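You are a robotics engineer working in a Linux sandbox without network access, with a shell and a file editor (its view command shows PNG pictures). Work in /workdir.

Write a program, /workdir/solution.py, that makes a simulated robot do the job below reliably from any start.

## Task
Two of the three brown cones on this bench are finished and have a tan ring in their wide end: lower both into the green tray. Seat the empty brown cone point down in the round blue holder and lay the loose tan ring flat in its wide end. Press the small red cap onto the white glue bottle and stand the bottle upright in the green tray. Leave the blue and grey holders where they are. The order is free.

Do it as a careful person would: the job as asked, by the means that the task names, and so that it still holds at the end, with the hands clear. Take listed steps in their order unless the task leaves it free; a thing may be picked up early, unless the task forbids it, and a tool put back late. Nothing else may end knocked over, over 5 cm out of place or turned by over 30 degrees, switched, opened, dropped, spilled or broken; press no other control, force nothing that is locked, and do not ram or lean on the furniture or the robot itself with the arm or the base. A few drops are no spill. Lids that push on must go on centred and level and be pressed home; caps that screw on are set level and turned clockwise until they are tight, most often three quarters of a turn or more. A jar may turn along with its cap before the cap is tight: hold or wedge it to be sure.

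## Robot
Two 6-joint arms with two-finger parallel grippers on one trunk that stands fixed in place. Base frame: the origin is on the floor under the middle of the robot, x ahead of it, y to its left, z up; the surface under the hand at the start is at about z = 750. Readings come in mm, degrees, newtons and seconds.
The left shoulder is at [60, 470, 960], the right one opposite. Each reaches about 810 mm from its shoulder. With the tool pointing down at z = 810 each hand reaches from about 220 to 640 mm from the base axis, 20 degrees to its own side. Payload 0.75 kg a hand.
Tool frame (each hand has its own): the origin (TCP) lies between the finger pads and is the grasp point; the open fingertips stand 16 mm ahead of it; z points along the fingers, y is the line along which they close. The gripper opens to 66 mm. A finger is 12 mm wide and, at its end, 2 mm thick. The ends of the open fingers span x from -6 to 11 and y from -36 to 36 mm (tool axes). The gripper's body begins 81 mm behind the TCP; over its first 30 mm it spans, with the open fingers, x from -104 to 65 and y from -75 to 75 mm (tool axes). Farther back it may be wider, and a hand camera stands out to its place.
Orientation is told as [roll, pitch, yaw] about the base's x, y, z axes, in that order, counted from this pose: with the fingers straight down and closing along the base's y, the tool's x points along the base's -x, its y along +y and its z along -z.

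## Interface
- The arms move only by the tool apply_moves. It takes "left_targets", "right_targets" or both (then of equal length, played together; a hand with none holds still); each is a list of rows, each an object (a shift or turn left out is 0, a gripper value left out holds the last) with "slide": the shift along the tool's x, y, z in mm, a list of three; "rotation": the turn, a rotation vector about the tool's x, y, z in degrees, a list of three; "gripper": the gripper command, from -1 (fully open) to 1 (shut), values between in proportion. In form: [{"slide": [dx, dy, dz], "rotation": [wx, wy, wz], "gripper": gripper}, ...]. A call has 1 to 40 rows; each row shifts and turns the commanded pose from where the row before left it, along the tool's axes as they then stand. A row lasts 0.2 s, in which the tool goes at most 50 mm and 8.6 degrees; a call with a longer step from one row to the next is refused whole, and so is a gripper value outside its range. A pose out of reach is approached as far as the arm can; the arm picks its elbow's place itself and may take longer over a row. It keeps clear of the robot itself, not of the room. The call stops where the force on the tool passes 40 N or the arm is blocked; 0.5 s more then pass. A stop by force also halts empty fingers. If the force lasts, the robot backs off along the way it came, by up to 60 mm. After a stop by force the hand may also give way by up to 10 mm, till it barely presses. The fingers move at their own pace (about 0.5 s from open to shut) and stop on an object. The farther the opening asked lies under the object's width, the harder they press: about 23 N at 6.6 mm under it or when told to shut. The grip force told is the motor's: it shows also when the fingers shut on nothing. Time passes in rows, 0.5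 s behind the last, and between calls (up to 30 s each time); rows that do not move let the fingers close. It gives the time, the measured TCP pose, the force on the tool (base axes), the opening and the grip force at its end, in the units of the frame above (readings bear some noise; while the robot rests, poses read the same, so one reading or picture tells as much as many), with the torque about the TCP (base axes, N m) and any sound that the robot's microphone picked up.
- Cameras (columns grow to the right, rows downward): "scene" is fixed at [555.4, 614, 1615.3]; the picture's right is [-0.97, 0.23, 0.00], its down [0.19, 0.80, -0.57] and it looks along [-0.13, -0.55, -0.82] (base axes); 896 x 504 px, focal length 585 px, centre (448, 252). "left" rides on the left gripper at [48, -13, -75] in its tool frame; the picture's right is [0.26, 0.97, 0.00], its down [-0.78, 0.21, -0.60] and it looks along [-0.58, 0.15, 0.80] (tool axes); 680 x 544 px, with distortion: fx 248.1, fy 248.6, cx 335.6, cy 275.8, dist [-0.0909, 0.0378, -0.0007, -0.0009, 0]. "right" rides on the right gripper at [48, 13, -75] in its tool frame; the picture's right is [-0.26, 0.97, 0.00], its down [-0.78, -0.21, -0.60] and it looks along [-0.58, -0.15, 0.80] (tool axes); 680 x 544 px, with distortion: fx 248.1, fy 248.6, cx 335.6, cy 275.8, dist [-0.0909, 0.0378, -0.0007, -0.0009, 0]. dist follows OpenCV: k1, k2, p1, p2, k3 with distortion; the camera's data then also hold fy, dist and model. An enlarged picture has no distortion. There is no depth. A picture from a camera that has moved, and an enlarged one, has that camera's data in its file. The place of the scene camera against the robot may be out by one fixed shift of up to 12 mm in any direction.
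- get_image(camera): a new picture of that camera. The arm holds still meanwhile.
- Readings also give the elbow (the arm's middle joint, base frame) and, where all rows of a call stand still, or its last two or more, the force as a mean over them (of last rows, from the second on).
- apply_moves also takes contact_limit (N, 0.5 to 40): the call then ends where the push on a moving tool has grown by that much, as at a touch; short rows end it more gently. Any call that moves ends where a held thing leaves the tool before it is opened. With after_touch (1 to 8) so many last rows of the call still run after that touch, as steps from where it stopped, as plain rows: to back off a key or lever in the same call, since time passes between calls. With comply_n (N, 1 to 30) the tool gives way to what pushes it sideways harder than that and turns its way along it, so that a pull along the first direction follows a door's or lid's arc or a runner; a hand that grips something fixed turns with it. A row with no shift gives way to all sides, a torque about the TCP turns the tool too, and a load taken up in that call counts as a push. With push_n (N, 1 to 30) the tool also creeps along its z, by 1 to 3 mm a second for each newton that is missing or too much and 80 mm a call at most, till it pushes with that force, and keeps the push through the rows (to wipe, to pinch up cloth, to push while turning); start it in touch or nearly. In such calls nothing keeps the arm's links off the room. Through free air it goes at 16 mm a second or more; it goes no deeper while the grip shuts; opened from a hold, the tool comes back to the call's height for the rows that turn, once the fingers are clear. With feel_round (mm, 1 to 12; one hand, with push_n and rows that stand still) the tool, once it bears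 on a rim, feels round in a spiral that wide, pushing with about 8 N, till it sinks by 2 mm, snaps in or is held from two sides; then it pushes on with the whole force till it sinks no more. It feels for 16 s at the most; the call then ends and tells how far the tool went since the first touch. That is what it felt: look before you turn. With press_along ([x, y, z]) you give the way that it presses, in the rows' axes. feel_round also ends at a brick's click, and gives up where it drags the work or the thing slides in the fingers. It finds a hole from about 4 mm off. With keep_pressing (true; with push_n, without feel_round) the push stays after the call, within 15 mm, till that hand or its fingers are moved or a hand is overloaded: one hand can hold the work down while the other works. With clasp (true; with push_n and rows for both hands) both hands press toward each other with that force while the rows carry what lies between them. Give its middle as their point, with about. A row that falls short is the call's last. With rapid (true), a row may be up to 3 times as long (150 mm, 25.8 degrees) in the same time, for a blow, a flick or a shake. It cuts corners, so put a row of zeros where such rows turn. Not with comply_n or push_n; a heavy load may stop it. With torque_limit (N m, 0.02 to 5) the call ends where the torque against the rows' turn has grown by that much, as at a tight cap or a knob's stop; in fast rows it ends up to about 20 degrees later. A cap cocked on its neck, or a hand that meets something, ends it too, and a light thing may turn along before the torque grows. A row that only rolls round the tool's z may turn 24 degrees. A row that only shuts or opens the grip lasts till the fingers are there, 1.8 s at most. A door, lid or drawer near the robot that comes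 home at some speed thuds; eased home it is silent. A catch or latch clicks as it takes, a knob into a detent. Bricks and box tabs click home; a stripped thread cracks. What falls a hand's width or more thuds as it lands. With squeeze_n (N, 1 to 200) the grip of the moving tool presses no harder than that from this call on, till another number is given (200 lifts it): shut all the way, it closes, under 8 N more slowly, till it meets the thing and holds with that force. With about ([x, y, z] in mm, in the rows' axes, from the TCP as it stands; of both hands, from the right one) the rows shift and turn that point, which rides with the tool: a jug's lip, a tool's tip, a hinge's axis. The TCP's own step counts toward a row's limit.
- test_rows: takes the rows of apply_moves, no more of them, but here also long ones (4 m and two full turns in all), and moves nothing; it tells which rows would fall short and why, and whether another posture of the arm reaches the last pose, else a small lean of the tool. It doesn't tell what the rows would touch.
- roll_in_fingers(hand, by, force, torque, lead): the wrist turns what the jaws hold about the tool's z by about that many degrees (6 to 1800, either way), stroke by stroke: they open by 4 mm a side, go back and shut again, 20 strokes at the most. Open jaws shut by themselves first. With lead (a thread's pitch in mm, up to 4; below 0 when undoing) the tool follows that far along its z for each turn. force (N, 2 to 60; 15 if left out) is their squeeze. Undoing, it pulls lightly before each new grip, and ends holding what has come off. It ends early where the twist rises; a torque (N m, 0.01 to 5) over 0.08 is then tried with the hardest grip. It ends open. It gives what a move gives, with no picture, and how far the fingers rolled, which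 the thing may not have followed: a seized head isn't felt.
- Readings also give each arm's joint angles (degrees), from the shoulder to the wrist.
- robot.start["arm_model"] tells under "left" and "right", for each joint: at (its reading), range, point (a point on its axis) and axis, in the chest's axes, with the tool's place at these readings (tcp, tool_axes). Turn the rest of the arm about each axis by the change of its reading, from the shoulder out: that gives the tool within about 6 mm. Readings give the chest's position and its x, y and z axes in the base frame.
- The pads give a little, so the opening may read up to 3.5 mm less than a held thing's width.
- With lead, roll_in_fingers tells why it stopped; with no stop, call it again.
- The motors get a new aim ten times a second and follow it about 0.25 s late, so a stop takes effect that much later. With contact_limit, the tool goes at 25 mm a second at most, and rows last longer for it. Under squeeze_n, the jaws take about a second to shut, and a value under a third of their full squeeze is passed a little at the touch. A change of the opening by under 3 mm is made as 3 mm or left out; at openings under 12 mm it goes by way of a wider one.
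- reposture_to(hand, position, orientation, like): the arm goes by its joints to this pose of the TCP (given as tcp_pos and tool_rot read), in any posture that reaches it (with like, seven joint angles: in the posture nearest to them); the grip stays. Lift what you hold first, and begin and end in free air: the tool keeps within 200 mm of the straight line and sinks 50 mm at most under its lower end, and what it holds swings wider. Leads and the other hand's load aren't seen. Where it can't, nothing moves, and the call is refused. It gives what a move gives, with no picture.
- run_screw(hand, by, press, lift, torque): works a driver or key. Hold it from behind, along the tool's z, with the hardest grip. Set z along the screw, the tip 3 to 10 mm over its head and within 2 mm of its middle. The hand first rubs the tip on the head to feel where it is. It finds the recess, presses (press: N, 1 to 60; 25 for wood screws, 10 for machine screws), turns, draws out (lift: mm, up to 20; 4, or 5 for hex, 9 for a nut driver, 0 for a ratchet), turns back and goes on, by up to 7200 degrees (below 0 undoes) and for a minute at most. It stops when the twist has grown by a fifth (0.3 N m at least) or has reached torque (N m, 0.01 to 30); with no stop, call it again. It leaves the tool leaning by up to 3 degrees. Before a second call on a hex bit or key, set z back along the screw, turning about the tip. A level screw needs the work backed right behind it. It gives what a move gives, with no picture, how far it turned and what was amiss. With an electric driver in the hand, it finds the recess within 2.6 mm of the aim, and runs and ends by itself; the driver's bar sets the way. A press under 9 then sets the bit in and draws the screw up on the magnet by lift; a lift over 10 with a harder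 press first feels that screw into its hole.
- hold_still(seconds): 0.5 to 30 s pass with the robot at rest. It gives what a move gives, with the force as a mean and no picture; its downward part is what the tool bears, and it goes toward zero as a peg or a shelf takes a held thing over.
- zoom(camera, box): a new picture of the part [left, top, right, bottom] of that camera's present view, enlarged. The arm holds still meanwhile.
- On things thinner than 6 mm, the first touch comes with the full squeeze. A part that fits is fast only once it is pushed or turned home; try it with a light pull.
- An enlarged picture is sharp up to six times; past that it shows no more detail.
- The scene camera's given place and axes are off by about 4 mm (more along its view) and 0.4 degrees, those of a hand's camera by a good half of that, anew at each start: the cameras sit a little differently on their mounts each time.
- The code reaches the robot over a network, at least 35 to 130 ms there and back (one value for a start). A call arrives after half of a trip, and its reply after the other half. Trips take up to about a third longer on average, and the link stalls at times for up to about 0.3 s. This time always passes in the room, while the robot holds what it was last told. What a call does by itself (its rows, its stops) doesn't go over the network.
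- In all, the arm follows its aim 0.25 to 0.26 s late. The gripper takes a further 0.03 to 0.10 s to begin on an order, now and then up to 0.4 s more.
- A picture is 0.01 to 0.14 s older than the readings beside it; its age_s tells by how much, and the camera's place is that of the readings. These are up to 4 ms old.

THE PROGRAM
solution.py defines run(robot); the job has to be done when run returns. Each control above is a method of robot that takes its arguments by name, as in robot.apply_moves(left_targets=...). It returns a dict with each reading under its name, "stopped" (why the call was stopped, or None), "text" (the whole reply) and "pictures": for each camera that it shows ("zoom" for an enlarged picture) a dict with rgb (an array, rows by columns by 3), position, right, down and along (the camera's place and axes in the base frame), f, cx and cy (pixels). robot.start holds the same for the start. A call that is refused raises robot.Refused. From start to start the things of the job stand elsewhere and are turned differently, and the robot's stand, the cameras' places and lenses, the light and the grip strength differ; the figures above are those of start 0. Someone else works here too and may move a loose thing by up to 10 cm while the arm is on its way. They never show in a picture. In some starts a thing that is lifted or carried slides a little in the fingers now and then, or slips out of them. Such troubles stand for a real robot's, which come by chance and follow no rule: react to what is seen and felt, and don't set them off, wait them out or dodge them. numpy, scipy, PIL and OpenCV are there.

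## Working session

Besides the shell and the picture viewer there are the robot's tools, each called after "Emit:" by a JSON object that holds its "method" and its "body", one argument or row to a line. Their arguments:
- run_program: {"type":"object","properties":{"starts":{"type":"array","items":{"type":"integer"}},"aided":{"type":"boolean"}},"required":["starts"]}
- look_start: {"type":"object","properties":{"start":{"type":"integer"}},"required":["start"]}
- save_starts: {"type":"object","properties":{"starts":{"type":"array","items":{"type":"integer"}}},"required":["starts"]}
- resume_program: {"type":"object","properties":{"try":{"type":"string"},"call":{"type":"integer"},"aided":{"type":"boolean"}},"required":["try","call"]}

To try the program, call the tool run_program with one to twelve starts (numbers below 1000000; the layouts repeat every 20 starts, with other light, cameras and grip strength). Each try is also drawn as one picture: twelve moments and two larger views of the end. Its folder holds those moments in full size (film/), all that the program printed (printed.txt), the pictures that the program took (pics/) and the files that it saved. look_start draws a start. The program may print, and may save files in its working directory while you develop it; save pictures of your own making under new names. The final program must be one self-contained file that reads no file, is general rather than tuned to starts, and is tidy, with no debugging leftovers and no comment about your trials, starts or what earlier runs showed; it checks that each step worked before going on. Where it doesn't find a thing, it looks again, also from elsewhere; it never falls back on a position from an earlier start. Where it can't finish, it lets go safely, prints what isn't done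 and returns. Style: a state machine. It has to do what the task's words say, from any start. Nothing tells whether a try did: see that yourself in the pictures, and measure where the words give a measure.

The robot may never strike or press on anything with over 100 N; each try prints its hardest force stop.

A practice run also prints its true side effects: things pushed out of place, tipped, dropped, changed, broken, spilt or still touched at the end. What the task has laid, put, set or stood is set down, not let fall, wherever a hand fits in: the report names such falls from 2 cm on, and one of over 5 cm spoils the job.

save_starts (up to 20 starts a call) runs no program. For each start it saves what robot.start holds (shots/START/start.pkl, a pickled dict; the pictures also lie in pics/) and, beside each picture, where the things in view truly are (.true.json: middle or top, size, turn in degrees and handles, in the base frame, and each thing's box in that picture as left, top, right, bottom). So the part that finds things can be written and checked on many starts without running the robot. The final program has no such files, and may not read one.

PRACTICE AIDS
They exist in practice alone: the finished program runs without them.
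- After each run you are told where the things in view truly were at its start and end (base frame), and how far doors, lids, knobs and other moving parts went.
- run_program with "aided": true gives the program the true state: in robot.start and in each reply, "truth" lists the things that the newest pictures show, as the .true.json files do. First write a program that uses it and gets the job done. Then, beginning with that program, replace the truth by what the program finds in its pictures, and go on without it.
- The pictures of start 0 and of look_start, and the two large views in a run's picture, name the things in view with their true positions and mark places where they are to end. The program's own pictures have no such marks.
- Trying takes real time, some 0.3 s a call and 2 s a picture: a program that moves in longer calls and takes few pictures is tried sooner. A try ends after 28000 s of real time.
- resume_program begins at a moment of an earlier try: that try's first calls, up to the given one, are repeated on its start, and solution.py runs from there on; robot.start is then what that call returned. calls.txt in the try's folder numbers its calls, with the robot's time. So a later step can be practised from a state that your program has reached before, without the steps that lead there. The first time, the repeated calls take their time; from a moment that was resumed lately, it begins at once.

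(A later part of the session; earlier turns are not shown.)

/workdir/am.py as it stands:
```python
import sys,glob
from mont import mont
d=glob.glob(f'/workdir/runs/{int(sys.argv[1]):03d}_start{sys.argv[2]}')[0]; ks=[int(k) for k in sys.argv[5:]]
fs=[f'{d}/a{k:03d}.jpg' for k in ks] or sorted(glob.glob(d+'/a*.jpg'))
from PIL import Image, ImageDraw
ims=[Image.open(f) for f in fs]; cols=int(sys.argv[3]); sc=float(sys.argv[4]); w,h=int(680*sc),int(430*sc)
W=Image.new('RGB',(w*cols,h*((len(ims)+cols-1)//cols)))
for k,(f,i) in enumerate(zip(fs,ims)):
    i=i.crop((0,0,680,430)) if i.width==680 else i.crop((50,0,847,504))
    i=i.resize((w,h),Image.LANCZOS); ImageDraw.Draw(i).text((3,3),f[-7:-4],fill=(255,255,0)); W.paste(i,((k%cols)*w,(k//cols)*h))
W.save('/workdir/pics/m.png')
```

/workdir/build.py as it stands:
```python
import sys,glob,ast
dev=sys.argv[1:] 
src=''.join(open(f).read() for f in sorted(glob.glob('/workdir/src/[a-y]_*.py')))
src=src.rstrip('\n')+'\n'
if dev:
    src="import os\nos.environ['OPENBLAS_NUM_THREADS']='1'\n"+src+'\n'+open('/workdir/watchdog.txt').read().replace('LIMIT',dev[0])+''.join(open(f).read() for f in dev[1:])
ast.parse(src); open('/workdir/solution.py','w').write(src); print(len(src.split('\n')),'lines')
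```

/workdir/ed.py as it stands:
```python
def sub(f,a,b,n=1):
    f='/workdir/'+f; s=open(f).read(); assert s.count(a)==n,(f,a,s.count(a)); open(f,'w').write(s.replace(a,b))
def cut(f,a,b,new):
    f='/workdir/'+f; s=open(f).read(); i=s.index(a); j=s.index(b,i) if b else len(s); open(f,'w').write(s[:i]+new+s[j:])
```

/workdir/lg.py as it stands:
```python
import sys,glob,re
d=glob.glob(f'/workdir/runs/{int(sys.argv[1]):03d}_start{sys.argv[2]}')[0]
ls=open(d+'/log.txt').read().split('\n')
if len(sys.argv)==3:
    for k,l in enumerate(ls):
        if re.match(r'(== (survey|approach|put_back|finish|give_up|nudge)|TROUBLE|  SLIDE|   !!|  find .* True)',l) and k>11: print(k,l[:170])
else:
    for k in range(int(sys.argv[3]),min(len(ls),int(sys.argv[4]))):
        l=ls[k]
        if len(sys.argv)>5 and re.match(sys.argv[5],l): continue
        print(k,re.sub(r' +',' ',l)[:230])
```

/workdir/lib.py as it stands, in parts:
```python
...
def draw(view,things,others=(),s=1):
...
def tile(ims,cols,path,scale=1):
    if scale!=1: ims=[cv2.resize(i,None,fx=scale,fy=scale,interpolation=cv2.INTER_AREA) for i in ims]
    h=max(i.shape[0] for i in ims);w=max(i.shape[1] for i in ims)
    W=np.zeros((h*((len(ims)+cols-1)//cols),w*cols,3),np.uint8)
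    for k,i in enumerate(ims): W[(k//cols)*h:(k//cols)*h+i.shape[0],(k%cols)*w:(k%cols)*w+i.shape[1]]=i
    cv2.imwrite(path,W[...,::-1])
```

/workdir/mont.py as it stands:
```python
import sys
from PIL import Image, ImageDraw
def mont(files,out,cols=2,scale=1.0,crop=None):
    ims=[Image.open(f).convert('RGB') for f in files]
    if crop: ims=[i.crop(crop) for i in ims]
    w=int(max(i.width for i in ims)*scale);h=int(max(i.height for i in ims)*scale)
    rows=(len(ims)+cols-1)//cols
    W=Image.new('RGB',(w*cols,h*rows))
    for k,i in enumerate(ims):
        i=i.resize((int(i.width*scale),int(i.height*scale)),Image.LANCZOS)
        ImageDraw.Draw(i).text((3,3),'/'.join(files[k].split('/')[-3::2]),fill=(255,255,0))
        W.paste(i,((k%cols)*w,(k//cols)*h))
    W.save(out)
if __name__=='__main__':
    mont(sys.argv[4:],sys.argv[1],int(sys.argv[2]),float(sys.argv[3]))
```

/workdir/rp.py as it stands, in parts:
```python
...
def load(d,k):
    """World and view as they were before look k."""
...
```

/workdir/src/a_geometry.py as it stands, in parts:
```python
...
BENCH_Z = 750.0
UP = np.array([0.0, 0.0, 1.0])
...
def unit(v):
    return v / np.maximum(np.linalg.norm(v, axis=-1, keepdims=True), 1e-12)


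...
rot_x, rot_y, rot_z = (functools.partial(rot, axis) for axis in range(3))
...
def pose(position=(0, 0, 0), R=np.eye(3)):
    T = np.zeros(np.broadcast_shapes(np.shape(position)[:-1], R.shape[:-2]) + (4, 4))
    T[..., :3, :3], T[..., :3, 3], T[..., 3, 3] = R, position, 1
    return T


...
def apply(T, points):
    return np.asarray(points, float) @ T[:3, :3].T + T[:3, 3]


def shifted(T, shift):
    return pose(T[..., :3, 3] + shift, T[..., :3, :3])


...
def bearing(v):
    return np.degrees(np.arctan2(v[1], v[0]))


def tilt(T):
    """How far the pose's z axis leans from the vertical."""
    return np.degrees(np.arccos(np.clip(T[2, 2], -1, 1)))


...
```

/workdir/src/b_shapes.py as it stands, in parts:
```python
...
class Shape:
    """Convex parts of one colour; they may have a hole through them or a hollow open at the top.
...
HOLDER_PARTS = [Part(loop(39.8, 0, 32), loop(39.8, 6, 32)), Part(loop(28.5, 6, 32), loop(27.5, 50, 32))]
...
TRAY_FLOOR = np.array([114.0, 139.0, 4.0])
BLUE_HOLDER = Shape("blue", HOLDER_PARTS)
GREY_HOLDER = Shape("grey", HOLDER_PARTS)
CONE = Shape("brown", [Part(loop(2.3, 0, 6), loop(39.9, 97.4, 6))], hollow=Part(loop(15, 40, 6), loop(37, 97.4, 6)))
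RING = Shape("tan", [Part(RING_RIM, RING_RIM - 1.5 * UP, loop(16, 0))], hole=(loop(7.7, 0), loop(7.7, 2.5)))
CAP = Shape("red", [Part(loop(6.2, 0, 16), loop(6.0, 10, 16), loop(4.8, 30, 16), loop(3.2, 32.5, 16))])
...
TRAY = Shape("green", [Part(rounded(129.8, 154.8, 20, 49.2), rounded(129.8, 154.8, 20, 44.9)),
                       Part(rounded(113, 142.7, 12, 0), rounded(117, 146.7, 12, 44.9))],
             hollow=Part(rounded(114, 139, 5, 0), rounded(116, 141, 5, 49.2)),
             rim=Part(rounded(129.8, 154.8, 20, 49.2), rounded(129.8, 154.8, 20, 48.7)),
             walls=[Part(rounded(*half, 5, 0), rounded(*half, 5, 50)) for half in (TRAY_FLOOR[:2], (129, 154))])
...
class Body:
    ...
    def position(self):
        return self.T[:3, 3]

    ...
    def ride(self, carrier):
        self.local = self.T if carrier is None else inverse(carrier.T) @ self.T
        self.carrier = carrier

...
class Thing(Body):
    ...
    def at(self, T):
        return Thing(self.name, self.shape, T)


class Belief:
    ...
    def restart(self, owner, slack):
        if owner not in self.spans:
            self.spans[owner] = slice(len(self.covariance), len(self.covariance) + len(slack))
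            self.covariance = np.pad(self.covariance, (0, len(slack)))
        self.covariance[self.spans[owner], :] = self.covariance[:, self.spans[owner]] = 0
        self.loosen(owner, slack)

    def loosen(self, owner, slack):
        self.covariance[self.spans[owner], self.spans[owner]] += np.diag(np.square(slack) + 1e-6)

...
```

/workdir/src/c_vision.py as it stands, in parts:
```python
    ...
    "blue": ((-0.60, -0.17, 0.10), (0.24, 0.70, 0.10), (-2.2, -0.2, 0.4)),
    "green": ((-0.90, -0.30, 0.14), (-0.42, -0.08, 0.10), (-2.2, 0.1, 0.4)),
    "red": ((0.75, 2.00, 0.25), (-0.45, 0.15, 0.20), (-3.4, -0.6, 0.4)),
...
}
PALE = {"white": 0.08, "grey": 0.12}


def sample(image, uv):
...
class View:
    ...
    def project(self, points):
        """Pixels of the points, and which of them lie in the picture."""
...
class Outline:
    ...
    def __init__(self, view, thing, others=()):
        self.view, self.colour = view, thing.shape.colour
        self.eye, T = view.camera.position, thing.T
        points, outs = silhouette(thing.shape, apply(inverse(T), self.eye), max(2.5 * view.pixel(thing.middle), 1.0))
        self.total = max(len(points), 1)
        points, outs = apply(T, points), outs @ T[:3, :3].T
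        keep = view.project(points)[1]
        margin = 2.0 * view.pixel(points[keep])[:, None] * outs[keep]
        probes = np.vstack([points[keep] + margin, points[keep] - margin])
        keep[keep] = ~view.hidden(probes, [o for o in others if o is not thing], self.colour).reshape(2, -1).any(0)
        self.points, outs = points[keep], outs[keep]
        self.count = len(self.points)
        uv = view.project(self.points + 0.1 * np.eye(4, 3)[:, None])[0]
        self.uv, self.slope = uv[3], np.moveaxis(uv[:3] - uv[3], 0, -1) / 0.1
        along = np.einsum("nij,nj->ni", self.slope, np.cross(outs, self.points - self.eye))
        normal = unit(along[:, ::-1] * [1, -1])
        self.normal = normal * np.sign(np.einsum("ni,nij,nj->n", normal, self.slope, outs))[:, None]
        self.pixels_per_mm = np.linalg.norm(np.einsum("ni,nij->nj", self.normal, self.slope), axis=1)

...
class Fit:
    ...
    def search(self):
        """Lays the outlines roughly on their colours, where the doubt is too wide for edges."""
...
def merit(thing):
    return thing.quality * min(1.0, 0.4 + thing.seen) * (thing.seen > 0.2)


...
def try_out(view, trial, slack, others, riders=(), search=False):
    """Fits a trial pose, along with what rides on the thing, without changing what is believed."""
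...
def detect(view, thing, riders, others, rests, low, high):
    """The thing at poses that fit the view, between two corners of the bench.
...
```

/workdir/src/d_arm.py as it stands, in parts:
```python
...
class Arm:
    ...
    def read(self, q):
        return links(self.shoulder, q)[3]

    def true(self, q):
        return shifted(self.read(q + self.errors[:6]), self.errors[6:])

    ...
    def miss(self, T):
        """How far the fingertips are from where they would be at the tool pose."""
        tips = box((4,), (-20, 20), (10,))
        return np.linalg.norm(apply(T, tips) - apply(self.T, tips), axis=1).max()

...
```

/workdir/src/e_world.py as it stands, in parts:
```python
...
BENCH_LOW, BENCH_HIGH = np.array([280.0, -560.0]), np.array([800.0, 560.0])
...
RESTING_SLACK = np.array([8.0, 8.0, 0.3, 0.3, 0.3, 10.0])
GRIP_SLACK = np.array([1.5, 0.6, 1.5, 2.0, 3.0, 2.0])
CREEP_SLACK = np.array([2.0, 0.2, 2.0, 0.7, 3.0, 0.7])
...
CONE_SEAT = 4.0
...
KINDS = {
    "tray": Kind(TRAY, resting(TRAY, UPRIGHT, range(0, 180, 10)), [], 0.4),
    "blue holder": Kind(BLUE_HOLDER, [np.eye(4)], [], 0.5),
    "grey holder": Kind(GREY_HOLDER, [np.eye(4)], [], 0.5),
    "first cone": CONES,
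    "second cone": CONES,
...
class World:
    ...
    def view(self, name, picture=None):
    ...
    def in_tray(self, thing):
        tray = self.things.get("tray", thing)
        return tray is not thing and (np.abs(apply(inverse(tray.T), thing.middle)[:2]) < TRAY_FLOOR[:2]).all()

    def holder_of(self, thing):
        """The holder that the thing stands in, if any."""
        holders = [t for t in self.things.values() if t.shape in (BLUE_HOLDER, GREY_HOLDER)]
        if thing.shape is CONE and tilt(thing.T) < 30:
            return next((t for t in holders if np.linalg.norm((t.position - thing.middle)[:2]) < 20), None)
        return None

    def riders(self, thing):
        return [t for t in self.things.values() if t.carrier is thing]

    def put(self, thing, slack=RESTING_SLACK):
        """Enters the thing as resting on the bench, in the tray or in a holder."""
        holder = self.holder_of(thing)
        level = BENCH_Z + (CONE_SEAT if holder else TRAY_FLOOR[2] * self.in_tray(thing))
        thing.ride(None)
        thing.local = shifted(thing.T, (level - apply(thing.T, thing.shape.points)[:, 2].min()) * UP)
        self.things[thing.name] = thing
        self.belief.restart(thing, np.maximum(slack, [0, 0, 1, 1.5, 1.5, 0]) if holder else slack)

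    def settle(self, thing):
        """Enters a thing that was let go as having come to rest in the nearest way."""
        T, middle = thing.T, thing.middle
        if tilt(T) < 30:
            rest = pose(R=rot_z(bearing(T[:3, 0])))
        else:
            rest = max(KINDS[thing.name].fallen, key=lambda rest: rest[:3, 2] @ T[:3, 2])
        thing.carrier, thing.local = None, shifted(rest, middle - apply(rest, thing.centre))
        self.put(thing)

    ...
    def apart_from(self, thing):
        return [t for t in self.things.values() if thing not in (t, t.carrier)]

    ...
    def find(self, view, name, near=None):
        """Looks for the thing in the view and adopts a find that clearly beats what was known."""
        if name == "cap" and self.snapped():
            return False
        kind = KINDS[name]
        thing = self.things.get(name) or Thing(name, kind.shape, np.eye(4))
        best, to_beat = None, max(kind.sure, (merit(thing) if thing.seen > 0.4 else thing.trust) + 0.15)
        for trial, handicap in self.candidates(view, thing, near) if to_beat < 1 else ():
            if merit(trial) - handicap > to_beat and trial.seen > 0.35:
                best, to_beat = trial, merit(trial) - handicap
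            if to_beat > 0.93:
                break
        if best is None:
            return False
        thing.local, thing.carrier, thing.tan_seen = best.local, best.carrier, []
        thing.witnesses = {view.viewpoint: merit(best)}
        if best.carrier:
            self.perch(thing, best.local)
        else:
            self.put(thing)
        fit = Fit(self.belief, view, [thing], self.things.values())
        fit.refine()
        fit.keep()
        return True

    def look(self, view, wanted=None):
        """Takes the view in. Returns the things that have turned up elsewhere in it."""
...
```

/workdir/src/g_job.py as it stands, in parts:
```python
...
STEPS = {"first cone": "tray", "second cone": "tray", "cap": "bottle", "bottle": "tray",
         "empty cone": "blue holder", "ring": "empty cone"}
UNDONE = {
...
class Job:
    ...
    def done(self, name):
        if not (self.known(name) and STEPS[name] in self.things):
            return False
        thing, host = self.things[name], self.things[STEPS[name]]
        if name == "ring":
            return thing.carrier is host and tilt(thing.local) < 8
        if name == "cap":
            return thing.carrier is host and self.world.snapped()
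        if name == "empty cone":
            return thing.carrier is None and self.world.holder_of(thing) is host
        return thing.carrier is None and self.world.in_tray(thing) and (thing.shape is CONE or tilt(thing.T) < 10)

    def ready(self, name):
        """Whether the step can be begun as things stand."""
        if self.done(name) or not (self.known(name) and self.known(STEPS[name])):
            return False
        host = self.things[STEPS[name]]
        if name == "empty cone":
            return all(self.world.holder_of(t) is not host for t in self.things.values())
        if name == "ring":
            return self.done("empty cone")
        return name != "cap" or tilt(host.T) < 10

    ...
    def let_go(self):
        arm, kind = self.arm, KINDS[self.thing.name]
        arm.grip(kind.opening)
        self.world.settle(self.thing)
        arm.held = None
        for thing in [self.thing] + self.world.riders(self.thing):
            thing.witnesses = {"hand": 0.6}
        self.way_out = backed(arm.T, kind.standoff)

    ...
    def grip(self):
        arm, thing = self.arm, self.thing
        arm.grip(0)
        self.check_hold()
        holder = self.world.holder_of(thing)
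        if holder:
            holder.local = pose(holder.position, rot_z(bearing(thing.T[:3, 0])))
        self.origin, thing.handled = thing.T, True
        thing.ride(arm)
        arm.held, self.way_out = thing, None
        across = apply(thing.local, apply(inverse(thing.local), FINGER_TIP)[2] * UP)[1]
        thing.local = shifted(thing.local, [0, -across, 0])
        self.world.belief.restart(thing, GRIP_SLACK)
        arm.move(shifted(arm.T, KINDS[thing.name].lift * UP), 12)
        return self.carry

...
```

```bash
cd /workdir && rm t13_*.py o_0*; sed -i 's/"green": ((-0.90, -0.30, 0.14), (-0.42, -0.08, 0.10), (-2.2, 0.1, 0.4))/"green": ((-0.90, -0.30, 0.14), (-0.42, -0.08, 0.10), (-0.45, 0.1, 0.5))/' src/c_vision.py && cat > t15.py <<'E'
from rp import *
ims=[]
want=[('014_start14',15),('014_start12',45),('014_start5',15),('013_start7',4),('014_start11',4),('014_start18',3)]
for d,k,T,loc,sc,arms in pickle.load(open('TR.pkl','rb')):
    if (d.split('/')[-1],k) not in want: continue
    w,v,st=load(d,k); w.scene.local=sc
    for n,l in loc.items(): w.things[n].local=l
    for h,a in w.arms.items(): a.errors,a.camera.local=arms[h]; a.T=a.true(a.q)
    t=w.things['tray']; t.local=T; others=w.apart_from(t)
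    tr=try_out(v,t.at(T),[2,2,1,.3,.3,.5],others)
    if k<=4:
        c=list(detect(v,t,[],others,KINDS['tray'].usual,BENCH_LOW,BENCH_HIGH)); print([(round(merit(b),2),(b.position-T[:3,3]).round()) for b in c],merit(tr))
        tr=max(c,key=merit)
    print(d,k); ims.append(draw(v,[tr],others))
tile(ims,3,'pics/m.png',0.8)
E
python t15.py | cut -c1-400
```

```text
[(0.96, array([18.,  4., -2.])), (0.82, array([-21., -27.,   2.])), (0.96, array([19.,  4., -2.])), (0.88, array([2., 0., 1.])), (0.37, array([ 56., -31.,  -1.])), (0.25, array([-66., -58.,   2.])), (0.31, array([-61., -47.,   3.])), (0.38, array([-13., 108.,   2.])), (0.37, array([  2., 107.,   2.]))] 0.8898466182746138
/workdir/runs/013_start7 4
[(0.53, array([  0., -11.,  -0.])), (0.54, array([-24.,  15.,   1.])), (0.42, array([-48.,  21.,   2.])), (0.5, array([  9., -24.,  -1.])), (0.53, array([-4., 40.,  0.])), (0.55, array([-5., 45.,  0.])), (0.56, array([-5., 83.,  1.])), (0.58, array([-6., 86.,  1.])), (0.65, array([-23.,  20.,   1.])), (0.62, array([-45.,  18.,   1.])), (0.3, array([-168., -293.,   -1.])), (0.44, array([-131., -272
/workdir/runs/014_start11 4
/workdir/runs/014_start12 45
/workdir/runs/014_start14 15
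[(0.49, array([ 2., -6.,  3.])), (0.45, array([-87.,  -6.,  -0.])), (0.53, array([-25.,  18.,   0.])), (0.52, array([-62.,  19.,   0.])), (0.09, array([122., -68.,  -0.])), (0.06, array([ 59., -85.,   0.])), (0.0, array([-272.,   64.,   -0.])), (0.26, array([ 3., 76.,  3.])), (0.08, array([128., -66.,  -0.])), (0.0, array([-292.,   65.,   -0.])), (0.11, array([  26., -128.,   -0.])), (0.03, array(
/workdir/runs/014_start18 3
/workdir/runs/014_start5 15
```

View /workdir/pics/m.png

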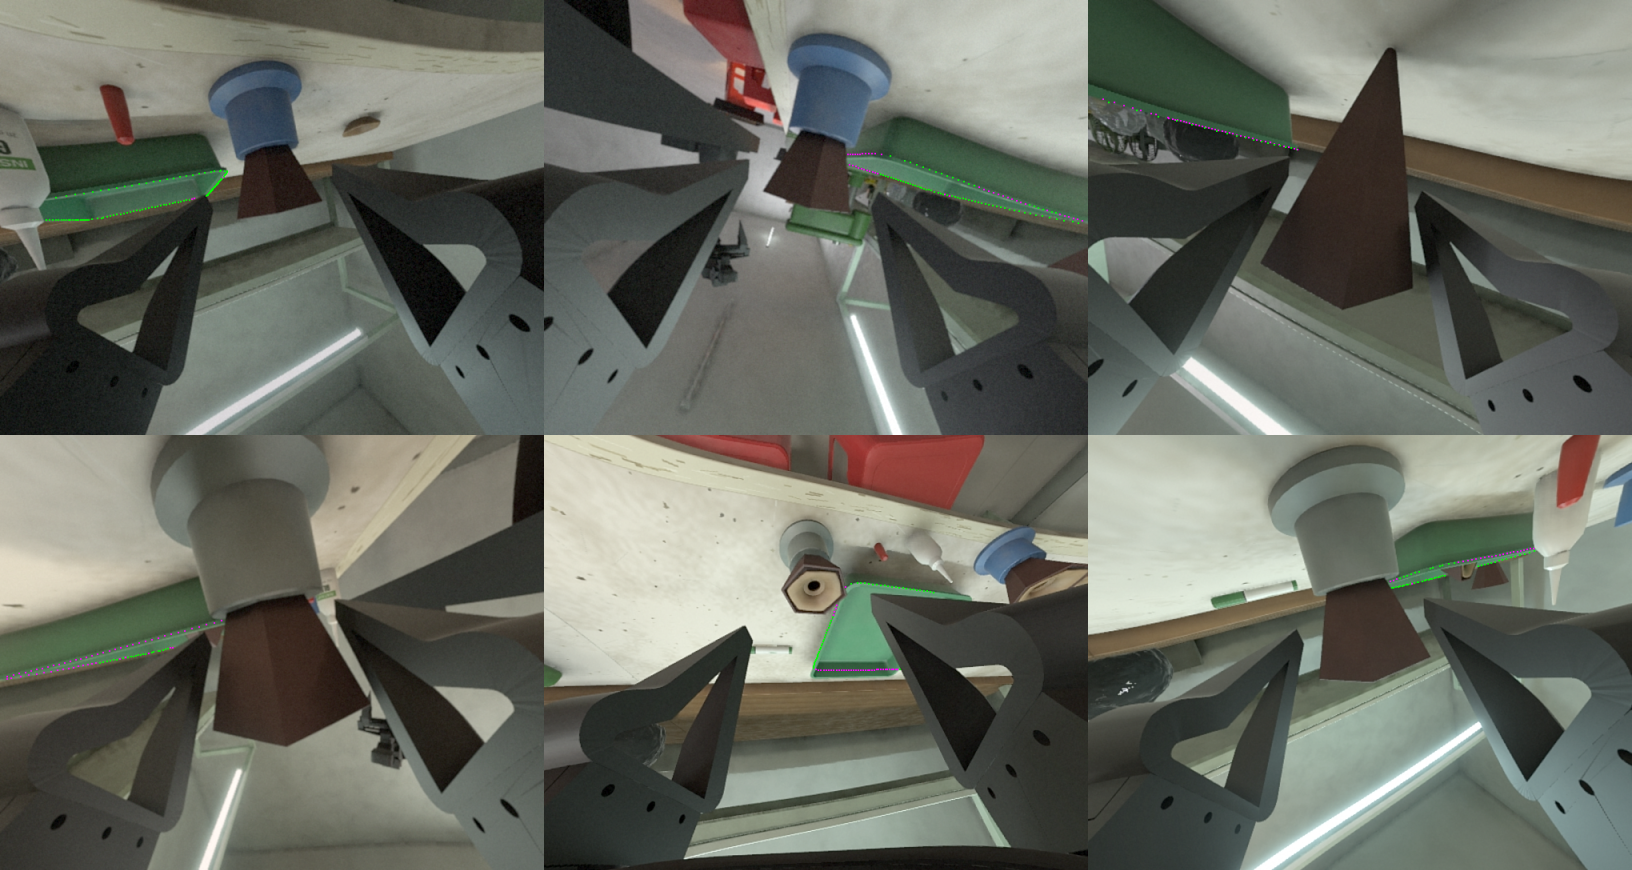

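```bash
cd /workdir && python lg.py 014 12 78 133 'find .* False|errors' | cut -c1-220; python lg.py 013 8 108 116 | cut -c1-220;python lg.py 014 19 150 160 | cut -c1-220
```

```text
78  grip 0 -> 54.7 32.6
79  move [ 390. -165.2 882.7] calls 54..54 miss 1.7 [-0.3 -0.7 -1.4 -0.2 0.3 -0.5] F [-1.4 -0.8 -3.1]
80 == carry second cone call 54 t 117.5 real 199
81  look 16 right 0.2s tray 0.3 0.98 e[-1 2 0] t0/0 | grey 0.4 0.90 | seco 0.8 0.90 e[-1 2 -2] t1/3 
82  errors [ 1.9 0.8 -0.5 -4.3 -0.2 1.2 -1.1 1.6 0.7] in tool [ 8.7 -0.1 19.3] axis [-83. 0. -55.] doubt 1.1
83  way second cone right 9.3 [ 39. 43. 66. 18. 46. 117.]
84 == lower second cone call 56 t 126.2 real 214
85  look 17 right 0.2s tray 0.2 1.00 e[-2 2 0] t0/0 | grey 0.2 0.89 | bott 0.5 0.82 | cap 0.6 1.00 | firs 0.6 0.97 | seco 0.7 0.95 e[-1 3 0] t80/81 
86  errors [ 1.8 0.7 -0.7 -4.4 -0.3 0.9 -1.4 1.5 0.6] in tool [ 8.6 -0.1 19.2] axis [-84. -0. -55.] doubt 1.0
87  move [505.7 -38.2 864.3] calls 58..58 miss 2.9 [-0.8 -1.2 -2.3 -0.2 0.3 0.1] F [-10.5 -8.4 -3.8]
88  move [505.7 -38.2 814.3] calls 59..59 miss 1.3 [-0.8 -0.8 -0.5 -0.4 0.2 0.2] F [-5.6 -4. -0.8]
89  look 18 right 0.2s tray 0.1 1.00 e[-2 3 0] t0/0 | grey 0.1 0.76 | firs 0.5 0.90 | seco 0.8 0.94 e[-2 3 0] t79/80 
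90  errors [ 1.7 0.7 -0.7 -4.4 -0.3 0.9 -1.4 1.5 0.5] in tool [ 8.6 -0.1 19. ] axis [-83. 0. -55.] doubt 1.0
91  !! 61 apply_moves stopped in row 6 (right hand): the held thing left the tool; the commanded pose is now the measured one stopped in row 6 (right hand): the held thing left the tool; the commanded pose is now the mea
92 TROUBLE stopped: stopped in row 6 (right hand): the held thing left the tool; the commanded pose is now the measured one
93 == recover second cone call 61 t 132.8 real 230
94  grip 0 -> 0.0 26.2
95  grip 66.0 -> 65.8 0.1
96  grip 66.0 -> 65.8 0.1
97  move [505.7 -38.2 864.3] calls 65..65 miss 1.4 [ 0.1 -0.6 -1.1 -0.2 -0.1 0.1] F [-10.1 -8.2 -1.1]
98 == survey second cone call 65 t 138.9 real 237
99  look 19 scene 0.2s tray 0.9 0.22 e[-5 14 -1] t0/0 | blue 1.0 0.99 | grey 0.8 0.76 | ring 1.0 0.88 | bott 1.0 0.58 | cap 1.0 0.93 | firs 0.8 0.29 | seco 1.0 0.86 e[-2 5 -1] t71/71 | empt 1.0 0.90 
100  find tray True 0.9s 0.90 [570.8 13.1 774.8] e[-2 5 0] t0/0
101  find second cone False 0.0s
102  look 20 scene 0.2s tray 0.9 0.93 e[-2 5 0] t0/0 | blue 0.8 0.93 | grey 0.5 0.59 | bott 1.0 0.62 | cap 1.0 0.96 | firs 0.8 0.13 | seco 1.0 0.95 e[-2 5 -1] t71/71 | empt 0.5 0.92 
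103  find tray False 0.0s
104  find second cone False 0.0s
105  look 21 left 0.4s tray 0.8 0.88 e[-2 5 0] t0/0 | grey 0.6 0.72 | firs 1.0 0.33 | seco 1.0 0.92 e[-2 5 -1] t71/71 | empt 0.8 1.00 
106  errors [ 1. -0.1 0.1 -2.3 1.4 0.8 1.8 4.7 0.6] in tool [ 10.5 -78.1 241.6] axis [-68. -73. 2.] doubt 0.8
107  find tray False 0.0s
108  find second cone False 0.0s
109 == choose second cone call 73 t 156.7 real 262
110  way cap left 1.7 [-56. 29. 93. 4. 47. -7.]
111 == approach cap call 73 t 156.7 real 263
112  grip 36 -> 36.0 0.1
113  look 22 left 0.2s tray 0.4 0.48 | blue 0.5 1.00 | bott 0.1 0.22 e[-2 4 0] t0/0 | cap 1.0 0.99 e[-2 3 -1] t0/0 | seco 1.0 0.60 
114  errors [ 1. -0. -0. -2.4 1.3 0.9 1.3 4.4 -0. ] in tool [ 5.8 -0.1 75.1] axis [-18. -0. -98.] doubt 0.6
115  move [346.4 74.5 808.4] calls 77..77 miss 1.8 [-0.5 1.7 -0.3 0.2 -0.1 0. ] F [ 0.5 -1. 1. ]
116  look 23 left 0.2s tray 0.3 0.44 | blue 0.4 0.98 | bott 0.0 0.00 e[-2 4 0] t0/0 | cap 1.0 0.98 e[-2 3 -1] t0/0 | seco 0.6 0.72 
117  errors [ 0.9 -0. -0.1 -2.4 1.4 0.9 1.3 4.2 -0.3] in tool [ 3.7 -0.4 41.8] axis [-17. 0. -99.] doubt 0.6
118  move [349.4 71.1 781.8] calls 79..81 miss 0.8 [-0.4 0. -0.7 -0.1 -0. -0.1] F [ 4.7 -8.4 -0.7]
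119  look 24 left 0.1s tray 0.3 0.36 | blue 0.3 0.99 | bott 0.0 0.00 e[-2 4 0] t0/0 | cap 1.0 0.95 e[-2 3 -1] t0/0 | seco 0.5 0.61 
120  errors [ 0.9 -0. -0.1 -2.5 1.5 1. 1.2 4.1 -0.4] in tool [ 4.5 0.4 14.2] axis [-17. 0. -98.] doubt 0.6
121 == grip cap call 82 t 169.7 real 282
122  grip 0 -> 12.6 33.1
123  move [348.6 71.5 820.8] calls 84..84 miss 1.7 [ 1.2 -0.9 0.7 -0.2 -0.2 -0.1] F [ 2. -2.7 -1. ]
124 == carry cap call 84 t 173.3 real 288
125  look 25 left 0.3s tray 0.1 0.36 | blue 0.4 1.00 | bott 0.1 0.12 e[-2 4 0] t0/0 | cap 0.8 0.86 e[-2 4 0] t1/1 | seco 0.3 0.61 
126  errors [ 1. -0. -0.1 -2.4 1.5 1.1 1.2 4.3 -0.4] in tool [ 4.6 0.2 13.2] axis [-21. 1. -98.] doubt 2.4
127  way cap left 0.2 [-60. 34. 69. 2. 64. 4.]
128 == lower cap call 86 t 177.6 real 298
129  find first cone True 0.7s 0.69 [557.5 40.1 771.4] e[ 4 7 -1] t71/71
130  look 26 left 1.0s tray 0.3 0.49 | bott 1.0 0.52 e[-2 4 0] t0/0 | cap 0.8 0.93 e[-1 4 1] t0/2 | firs 1.0 0.56 | seco 0.2 0.89 MOVED ['first cone']
131  errors [ 0.9 -0.1 -0.2 -2.1 1.7 0.8 1.3 4.5 -0.7] in tool [ 4.9 0.2 13. ] axis [-19. 1. -98.] doubt 2.5
132 TROUBLE the first cone has moved
108  look 21 right 0.2s tray 0.1 0.68 | blue 0.2 0.97 | ring 0.2 1.00 | cap 0.7 0.94 e[ 5 -6 -1] t2/1 | bott 0.0 0.00 e[ 4 -5 0] t0/0 | firs 0.4 0.63 
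109  errors [-0.5 0.2 -0.6 1. 0.7 -3.5 3.6 -4. -1.2] in tool [ 4.7 -0.2 13.7] axis [-18. -4. -98.] doubt 3.9
110  way cap right 0.0 [50. 27. 80. -2. 62. -5.]
111 == lower cap call 79 t 161.5 real 246
112  find bottle True 0.2s 0.60 [397.4 -83. 804. ] e[ 5 -5 0] t0/0
113  look 22 right 0.4s tray 0.4 0.71 | grey 0.3 0.83 | cap 0.7 0.91 e[ 4 -6 1] t0/2 | bott 1.0 0.61 e[ 5 -5 0] t0/0 | empt 0.3 0.71 | seco 0.8 0.97 MOVED ['bottle']
114  errors [-0.5 0.2 -0.7 0.7 0.9 -3.4 3.2 -4.1 -0.9] in tool [ 4.7 -0.2 13.5] axis [-18. -4. -98.] doubt 2.5
115 TROUBLE the bottle has moved
150 == lower second cone call 99 t 195.4 real 346
151  SLIDE [-4.6 1.4 1.3] [0.3 4.4 5.4]
152  look 33 right 0.3s tray 0.2 0.99 e[ 1 -2 0] t0/0 | cap 0.3 0.93 | bott 0.6 0.59 | firs 0.7 0.78 | seco 0.8 0.95 e[ 0 -2 0] t73/73 | empt 0.3 1.00 
153  errors [-0.7 -0.1 -0.3 2.3 -1. -6. -7.1 -2. -2.3] in tool [ 5.9 1.9 21.5] axis [-90. -8. -43.] doubt 1.0
154  move [ 548.8 -130. 863. ] calls 101..102 miss 2.9 [-1.8 -0. -2.1 -0.2 0.1 0.2] F [-7.7 -4.7 -3.7]
155  move [ 548.8 -130. 813. ] calls 103..103 miss 1.9 [-0.9 0.5 -1.6 0. 0.1 0. ] F [ 4.4 3.7 -2.1]
156  find bottle True 1.0s 0.64 [383.6 -62.1 804. ] e[ 4 -3 0] t0/0
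157  look 34 right 1.3s tray 0.1 0.87 e[ 1 -2 0] t0/0 | ring 0.3 0.97 | cap 0.7 0.97 | bott 0.7 0.64 | firs 0.5 0.71 | seco 0.8 0.93 e[ 1 -2 0] t70/71 MOVED ['bottle']
158  errors [-0.7 -0.1 -0.3 2.1 -1.1 -5.9 -7.2 -1.9 -2.4] in tool [ 6. 2. 21.3] axis [-90. -8. -43.] doubt 1.0
159 TROUBLE the bottle has moved
```

```bash
cd /workdir && python am.py 014 12 3 0.8 13 17 18 19 20 21; grep -n "^6[01] \|^59 " runs/014_start12/calls.txt | cut -c1-300; ls runs/014_start12 | grep -v "^[as][0-9]"; ls runs/014_start12/film
```

```text
59:59 130.6 s apply_moves
60:60 130.7 s get_image
61:61 132.8 s apply_moves
calls.txt
film
film.png
log.txt
pics
printed.txt
solution.py
00_0s.png
01_22s.png
02_45s.png
03_68s.png
04_93s.png
05_126s.png
06_150s.png
07_182s.png
08_205s.png
09_261s.png
10_312s.png
11_357s.png
```

View /workdir/pics/m.png

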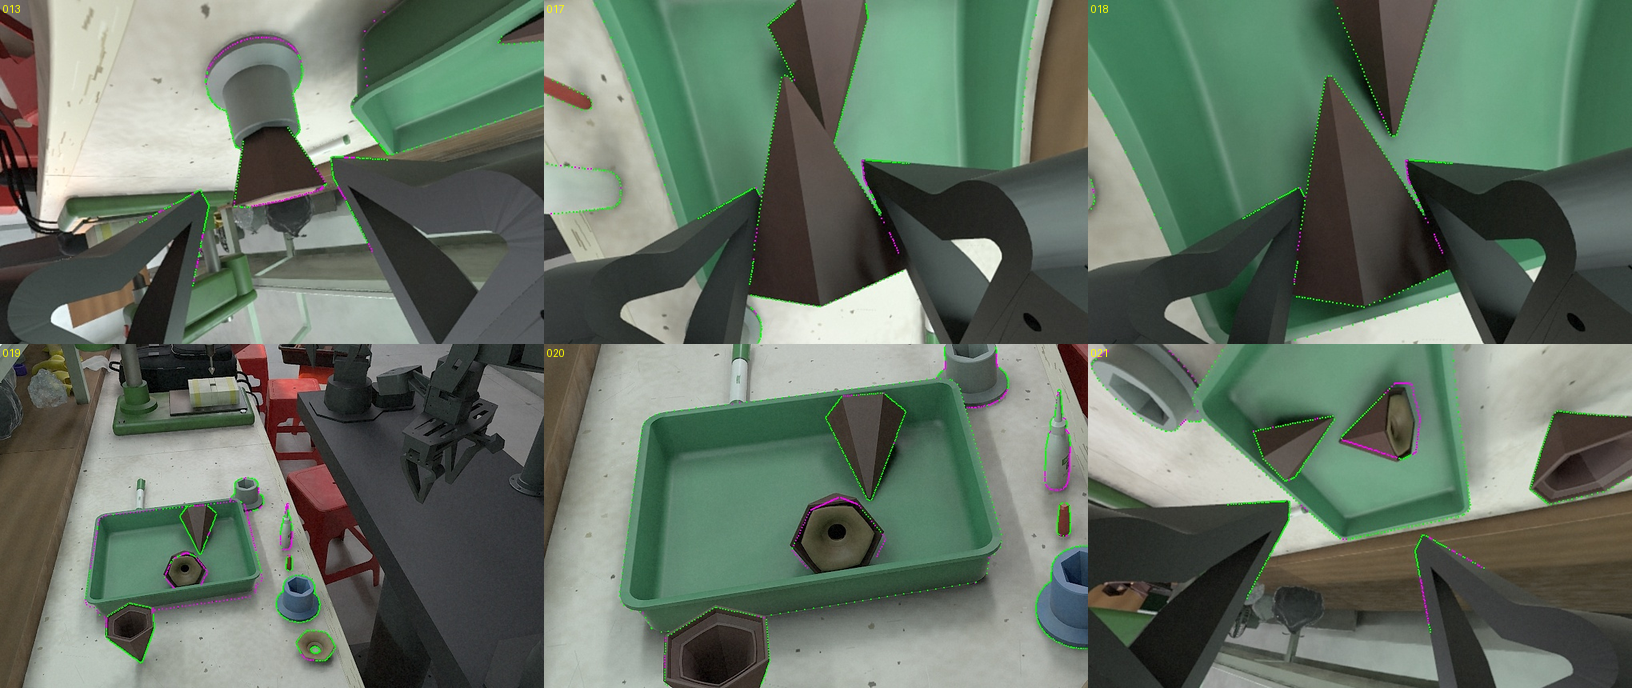

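```bash
cd /workdir && cat > e1.py <<'E'
from ed import *
sub('src/c_vision.py','''        keep = view.project(points)[1]
''','''        keep = view.project(points)[1]
        if thing.shape is TRAY:
            keep &= unit(self.eye - points)[:, 2] > GRAZING
''')
sub('src/c_vision.py','''PALE = {"white": 0.08, "grey": 0.12}
''','''PALE = {"white": 0.08, "grey": 0.12}
GRAZING = 0.22
''')
sub('src/e_world.py','''        best, to_beat = None, max(kind.sure, (merit(thing) if thing.seen > 0.4 else thing.trust) + 0.15)
''','''        earlier = max(thing.witnesses.values(), default=0) if near is None else 0
        best, to_beat = None, max(kind.sure, merit(thing) + 0.15, earlier + 0.1)
''')
sub('src/e_world.py','''        thing.local, thing.carrier, thing.tan_seen = best.local, best.carrier, []
''','''        thing.local = pose(best.position, thing.T[:3, :3]) if thing.shape in HOLDERS else best.local
        thing.carrier, thing.tan_seen = best.carrier, []
''')
sub('src/e_world.py','''t.shape in (BLUE_HOLDER, GREY_HOLDER)]''','''t.shape in HOLDERS]''')
sub('src/b_shapes.py','''GREY_HOLDER = Shape("grey", HOLDER_PARTS)
''','''GREY_HOLDER = Shape("grey", HOLDER_PARTS)
HOLDERS = (BLUE_HOLDER, GREY_HOLDER)
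''')
sub('src/e_world.py','''    def riders(self, thing):''','''    def seated(self, cone):
        """Whether a cone in a holder is down in its six-sided socket, rather than lodged askew."""
        return cone.position[2] - self.holder_of(cone).position[2] < CONE_SEAT + 4

    def riders(self, thing):''')
cut('src/e_world.py','    def put(self','    def settle','''    def put(self, thing):
        """Enters the thing as resting on the bench, in the tray or in a holder."""
        holder = self.holder_of(thing)
        floor = BENCH_Z + (CONE_SEAT if holder else TRAY_FLOOR[2] * self.in_tray(thing))
        thing.ride(None)
        thing.local = shifted(thing.T, (floor - apply(thing.T, thing.shape.points)[:, 2].min()) * UP)
        self.things[thing.name] = thing
        play = [0, 0, 5 if thing.handled else 1, 1.5, 1.5, 0] if holder else 0
        self.belief.restart(thing, np.maximum(RESTING_SLACK, play))

    def jostle(self, thing):
        """Allows for a thing having been pushed a little by the work."""
        if thing and thing.carrier is None:
            self.belief.loosen(thing, JOSTLE_SLACK)

''')
sub('src/e_world.py','''GRIP_SLACK =''','''JOSTLE_SLACK = np.array([2.0, 2.0, 0.0, 0.0, 0.0, 0.5])
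GRIP_SLACK =''')
sub('src/g_job.py','''            return thing.carrier is None and self.world.holder_of(thing) is host
''','''            return thing.carrier is None and self.world.holder_of(thing) is host and self.world.seated(thing)
''')
sub('src/g_job.py','''for t in self.things.values())
        if name == "ring":
            return self.done''','''for t in self.things.values() if t.name != name)
        if name == "ring":
            return self.done''')
sub('src/g_job.py','''            holder.local = pose(holder.position, rot_z(bearing(thing.T[:3, 0])))
''','''            socket = bearing(thing.T[:3, 0]) + (0 if self.world.seated(thing) else 30)
            holder.local = pose(holder.position, rot_z(socket))
            self.world.jostle(holder)
''')
sub('src/g_job.py','''        self.world.settle(self.thing)
        arm.held = None
''','''        self.world.settle(self.thing)
        self.world.jostle(self.host)
        arm.held = None
''')
E
python e1.py; grep -n "self.put(\|\.put(" src/*.py; cat > t16.py <<'E'
from rp import *
import re
for d in sorted(glob.glob('/workdir/runs/01[34]_*')):
    L=open(d+'/log.txt').read().split('\n')
    i=[n for n,l in enumerate(L) if l.startswith('== check empty cone')]
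    if not i: continue
    mv=[l for l in L[:i[-1]] if ' move ' in l][-1]
    k=int([re.search(r'look (\d+)',l).group(1) for l in L[i[-1]:] if ' look ' in l][0])
    w,v,st=load(d,k); c=w.things['empty cone']; h=w.things['blue holder']; c.handled=True
    w.belief.loosen(c,[0,0,4.9,0,0,0]); w.jostle(h); w.look(v,c)
    print(d[-11:],k,'h %.1f'%(c.position[2]-h.position[2]-4),'q %.2f %.2f'%(c.quality,h.quality),'tilt %.1f'%tilt(c.T),mv[mv.index('calls'):][:75])
E
python t16.py
```

```text
src/e_world.py:148:        self.put(thing)
src/e_world.py:232:            self.put(thing)
/013_start0 32 h 1.1 q 0.94 0.96 tilt 0.4 calls 113..115 miss 0.9 [ 0.3  0.8 -0.1  0.2  0.  -0. ] F [-1.1 -0.3 -1.8]
/013_start3 41 h 0.9 q 0.92 0.96 tilt 1.0 calls 138..139 miss 0.9 [-0.1  0.8 -0.4  0.2  0.2  0. ] F [-1.   1.7 -2. ]
/013_start4 38 h 0.1 q 0.96 0.99 tilt 0.4 calls 124..124 miss 0.6 [-0.4 -0.1 -0.3  0.   0.1 -0.2] F [-0.5  1.3 -1.5]
/013_start6 38 h 0.5 q 0.97 0.92 tilt 0.3 calls 131..131 miss 0.9 [ 0.6  0.6  0.  -0.1 -0.2 -0.2] F [ 0.1  1.7 -1.7]
/013_start7 38 h 0.4 q 0.81 0.95 tilt 0.1 calls 141..143 miss 0.8 [ 0.3  0.7 -0.3 -0.2 -0.1  0.1] F [-2.4  0.5  0.2]
/013_start8 42 h 0.7 q 0.78 0.93 tilt 0.4 calls 150..151 miss 0.9 [-0.   0.8  0.4  0.1 -0.  -0.2] F [-0.9 -0.9 -1.9]
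014_start10 40 h 0.3 q 0.89 0.96 tilt 0.3 calls 134..135 miss 0.8 [ 0.6  0.2  0.3  0.  -0.4  0.1] F [ 4.   0.2 -0.4]
014_start11 44 h 1.1 q 0.92 0.92 tilt 1.7 calls 145..146 miss 0.6 [ 0.2  0.5  0.2  0.1 -0.1 -0.1] F [ 3.1  0.3 -0.8]
014_start12 49 h 0.2 q 0.92 0.92 tilt 0.6 calls 155..156 miss 0.2 [ 0.2  0.1 -0.   0.1 -0.1 -0.1] F [-4.6  1.2  1.5]
014_start13 40 h 0.0 q 0.90 0.97 tilt 0.4 calls 135..135 miss 0.1 [ 0.1  0.1 -0.  -0.1 -0.1 -0.1] F [ 3.3 -3.2 -4.1]
014_start14 44 h 0.6 q 0.85 0.99 tilt 0.5 calls 142..142 miss 0.7 [-0.2  0.2 -0.6 -0.   0.2  0.2] F [-3.9  2.7  0.3]
014_start15 44 h 0.5 q 0.92 0.96 tilt 0.4 calls 146..149 miss 0.4 [-0.   0.3 -0.2  0.1 -0.1  0. ] F [-3.8  0.5 -0.5]
014_start16 38 h 0.5 q 0.86 0.95 tilt 0.2 calls 133..134 miss 0.4 [ 0.2  0.2  0.2  0.3  0.1 -0.1] F [ 0.6  0.9 -1.5]
014_start17 38 h 0.7 q 0.90 0.99 tilt 0.2 calls 128..129 miss 0.6 [ 0.4 -0.3 -0.2  0.  -0.2 -0.2] F [ 4.3 -0.8 -1.2]
014_start18 53 h 6.2 q 0.89 0.97 tilt 0.3 calls 156..160 miss 4.4 [ 2.  -0.7  3.6 -0.7 -0.2  0.2] F [-3.8  3.4 -0.8]
014_start19 60 h 0.8 q 0.87 0.98 tilt 0.6 calls 193..194 miss 0.9 [ 0.5  0.3 -0.6  0.2  0.1  0.2] F [-1.   1.5 -2. ]
/014_start5 42 h -0.2 q 0.86 0.98 tilt 0.6 calls 140..144 miss 0.6 [ 0.2  0.2 -0.5  0.1  0.1  0.1] F [ 0.5  0.8 -0.7]
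/014_start9 38 h 0.5 q 0.95 0.95 tilt 0.3 calls 128..129 miss 0.8 [ 0.5  0.5 -0.3 -0.  -0.4  0.2] F [ 4.9 -0.5 -3.1]
```

```bash
cd /workdir && sed -i 's/< CONE_SEAT + 4$/< CONE_SEAT + 3.5/' src/e_world.py && timeout 400 python d2.py 19 0 | cut -c1-200 && python build.py 2400 dev_log.py && cat > ck.py <<'E'
"""judge runs from the last truth in the logs is not possible unaided; print digest of troubles per start"""
import sys,glob,re
for d in sorted(glob.glob('/workdir/runs/'+sys.argv[1]+'_*'),key=lambda d:int(d.split('start')[1])):
    try: L=open(d+'/log.txt').read().split('\n')
    except OSError: continue
    ev=[]; state=''
    for n,l in enumerate(L,1):
        if l.startswith('=='): state=' '.join(l.split(' call')[0].split()[1:])
        if l.startswith('TROUBLE'): ev.append('%d T[%s] %s'%(n,state,l[8:60]))
        elif 'SLIDE' in l:
            v=[float(x) for x in re.findall(r'-?\d+\.?\d*',l)]
            if sum(x*x for x in v[:3])>36: ev.append('%d slide[%s] %s'%(n,state,v))
        elif ' find ' in l and 'True' in l and n>12: ev.append('%d re[%s] %s'%(n,state,re.sub(r'True \S+','',l.strip()[5:]).replace('  ',' ')))
        elif 'pop' in l: ev.append('%d POP'%n)
        elif ' move ' in l and float(re.search(r'miss (\S+)',l).group(1))>4.5: ev.append('%d miss[%s] %s'%(n,state,l[l.index('calls'):][:60]))
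    print(d.split('_')[-1],'looks',len(glob.glob(d+'/s*.pkl')))
    for e in ev[:14]: print('    ',e)
E
```

```text
start 19
  scene 3.0|tr 1.0 0.65 0.6* !50|bl 1.0 0.78 0.8*|gr 0.7 0.68 0.7*|fi 0.7 0.96 0.9*|se 1.0 0.92 0.9*|em 0.7 0.76 0.9*|ri 1.0 0.96 0.9*|bo 0.8 0.80 0.8*
  right 1.4|tr 0.8 0.98 0.9*|bl 0.6 1.00 1.7|gr 0.0 0.00 0.7|fi 0.6 0.98 1.8|se 1.0 0.73 1.6|em 0.0 0.00 0.9|ri 1.0 0.81 1.7|bo 1.0 0.50 1.3
  right 0.4|tr 0.7 0.91 1.8|bl 0.4 1.00 2.5|gr 0.7 0.81 1.5|fi 0.0 0.00 1.8|se 1.0 0.72 2.4|em 0.7 1.00 1.8|ri 0.0 0.00 1.7|bo 1.0 0.62 1.9|ca 1.0 1.00 0.9*
start 0
  scene 2.5|tr 1.0 0.98 0.9*|bl 1.0 0.69 0.7*|gr 0.9 0.73 0.7*|fi 0.7 0.99 0.9*|se 1.0 1.00 0.9*|em 0.7 0.91 0.9*|ri 1.0 0.76 0.8*|bo 1.0 0.74 0.7*
  left  1.7|tr 0.7 0.89 1.8|bl 0.4 0.98 1.5|gr 0.1 0.00 0.7|fi 1.0 0.95 1.8|se 1.0 0.88 1.8|em 0.0 0.00 0.9|ri 0.0 0.00 0.8|bo 0.7 0.54 1.3|ca 1.0 0.82 0.8* !186
  right 3.3|tr 0.7 0.92 2.7|bl 0.4 1.00 2.3|gr 0.6 0.81 1.5|fi 0.0 0.00 1.8|se 1.0 0.85 2.6|em 0.8 0.91 1.8|ri 0.0 0.00 0.8|bo 1.0 0.46 1.7|ca 1.0 0.25 -0.5 !188
1934 lines
```

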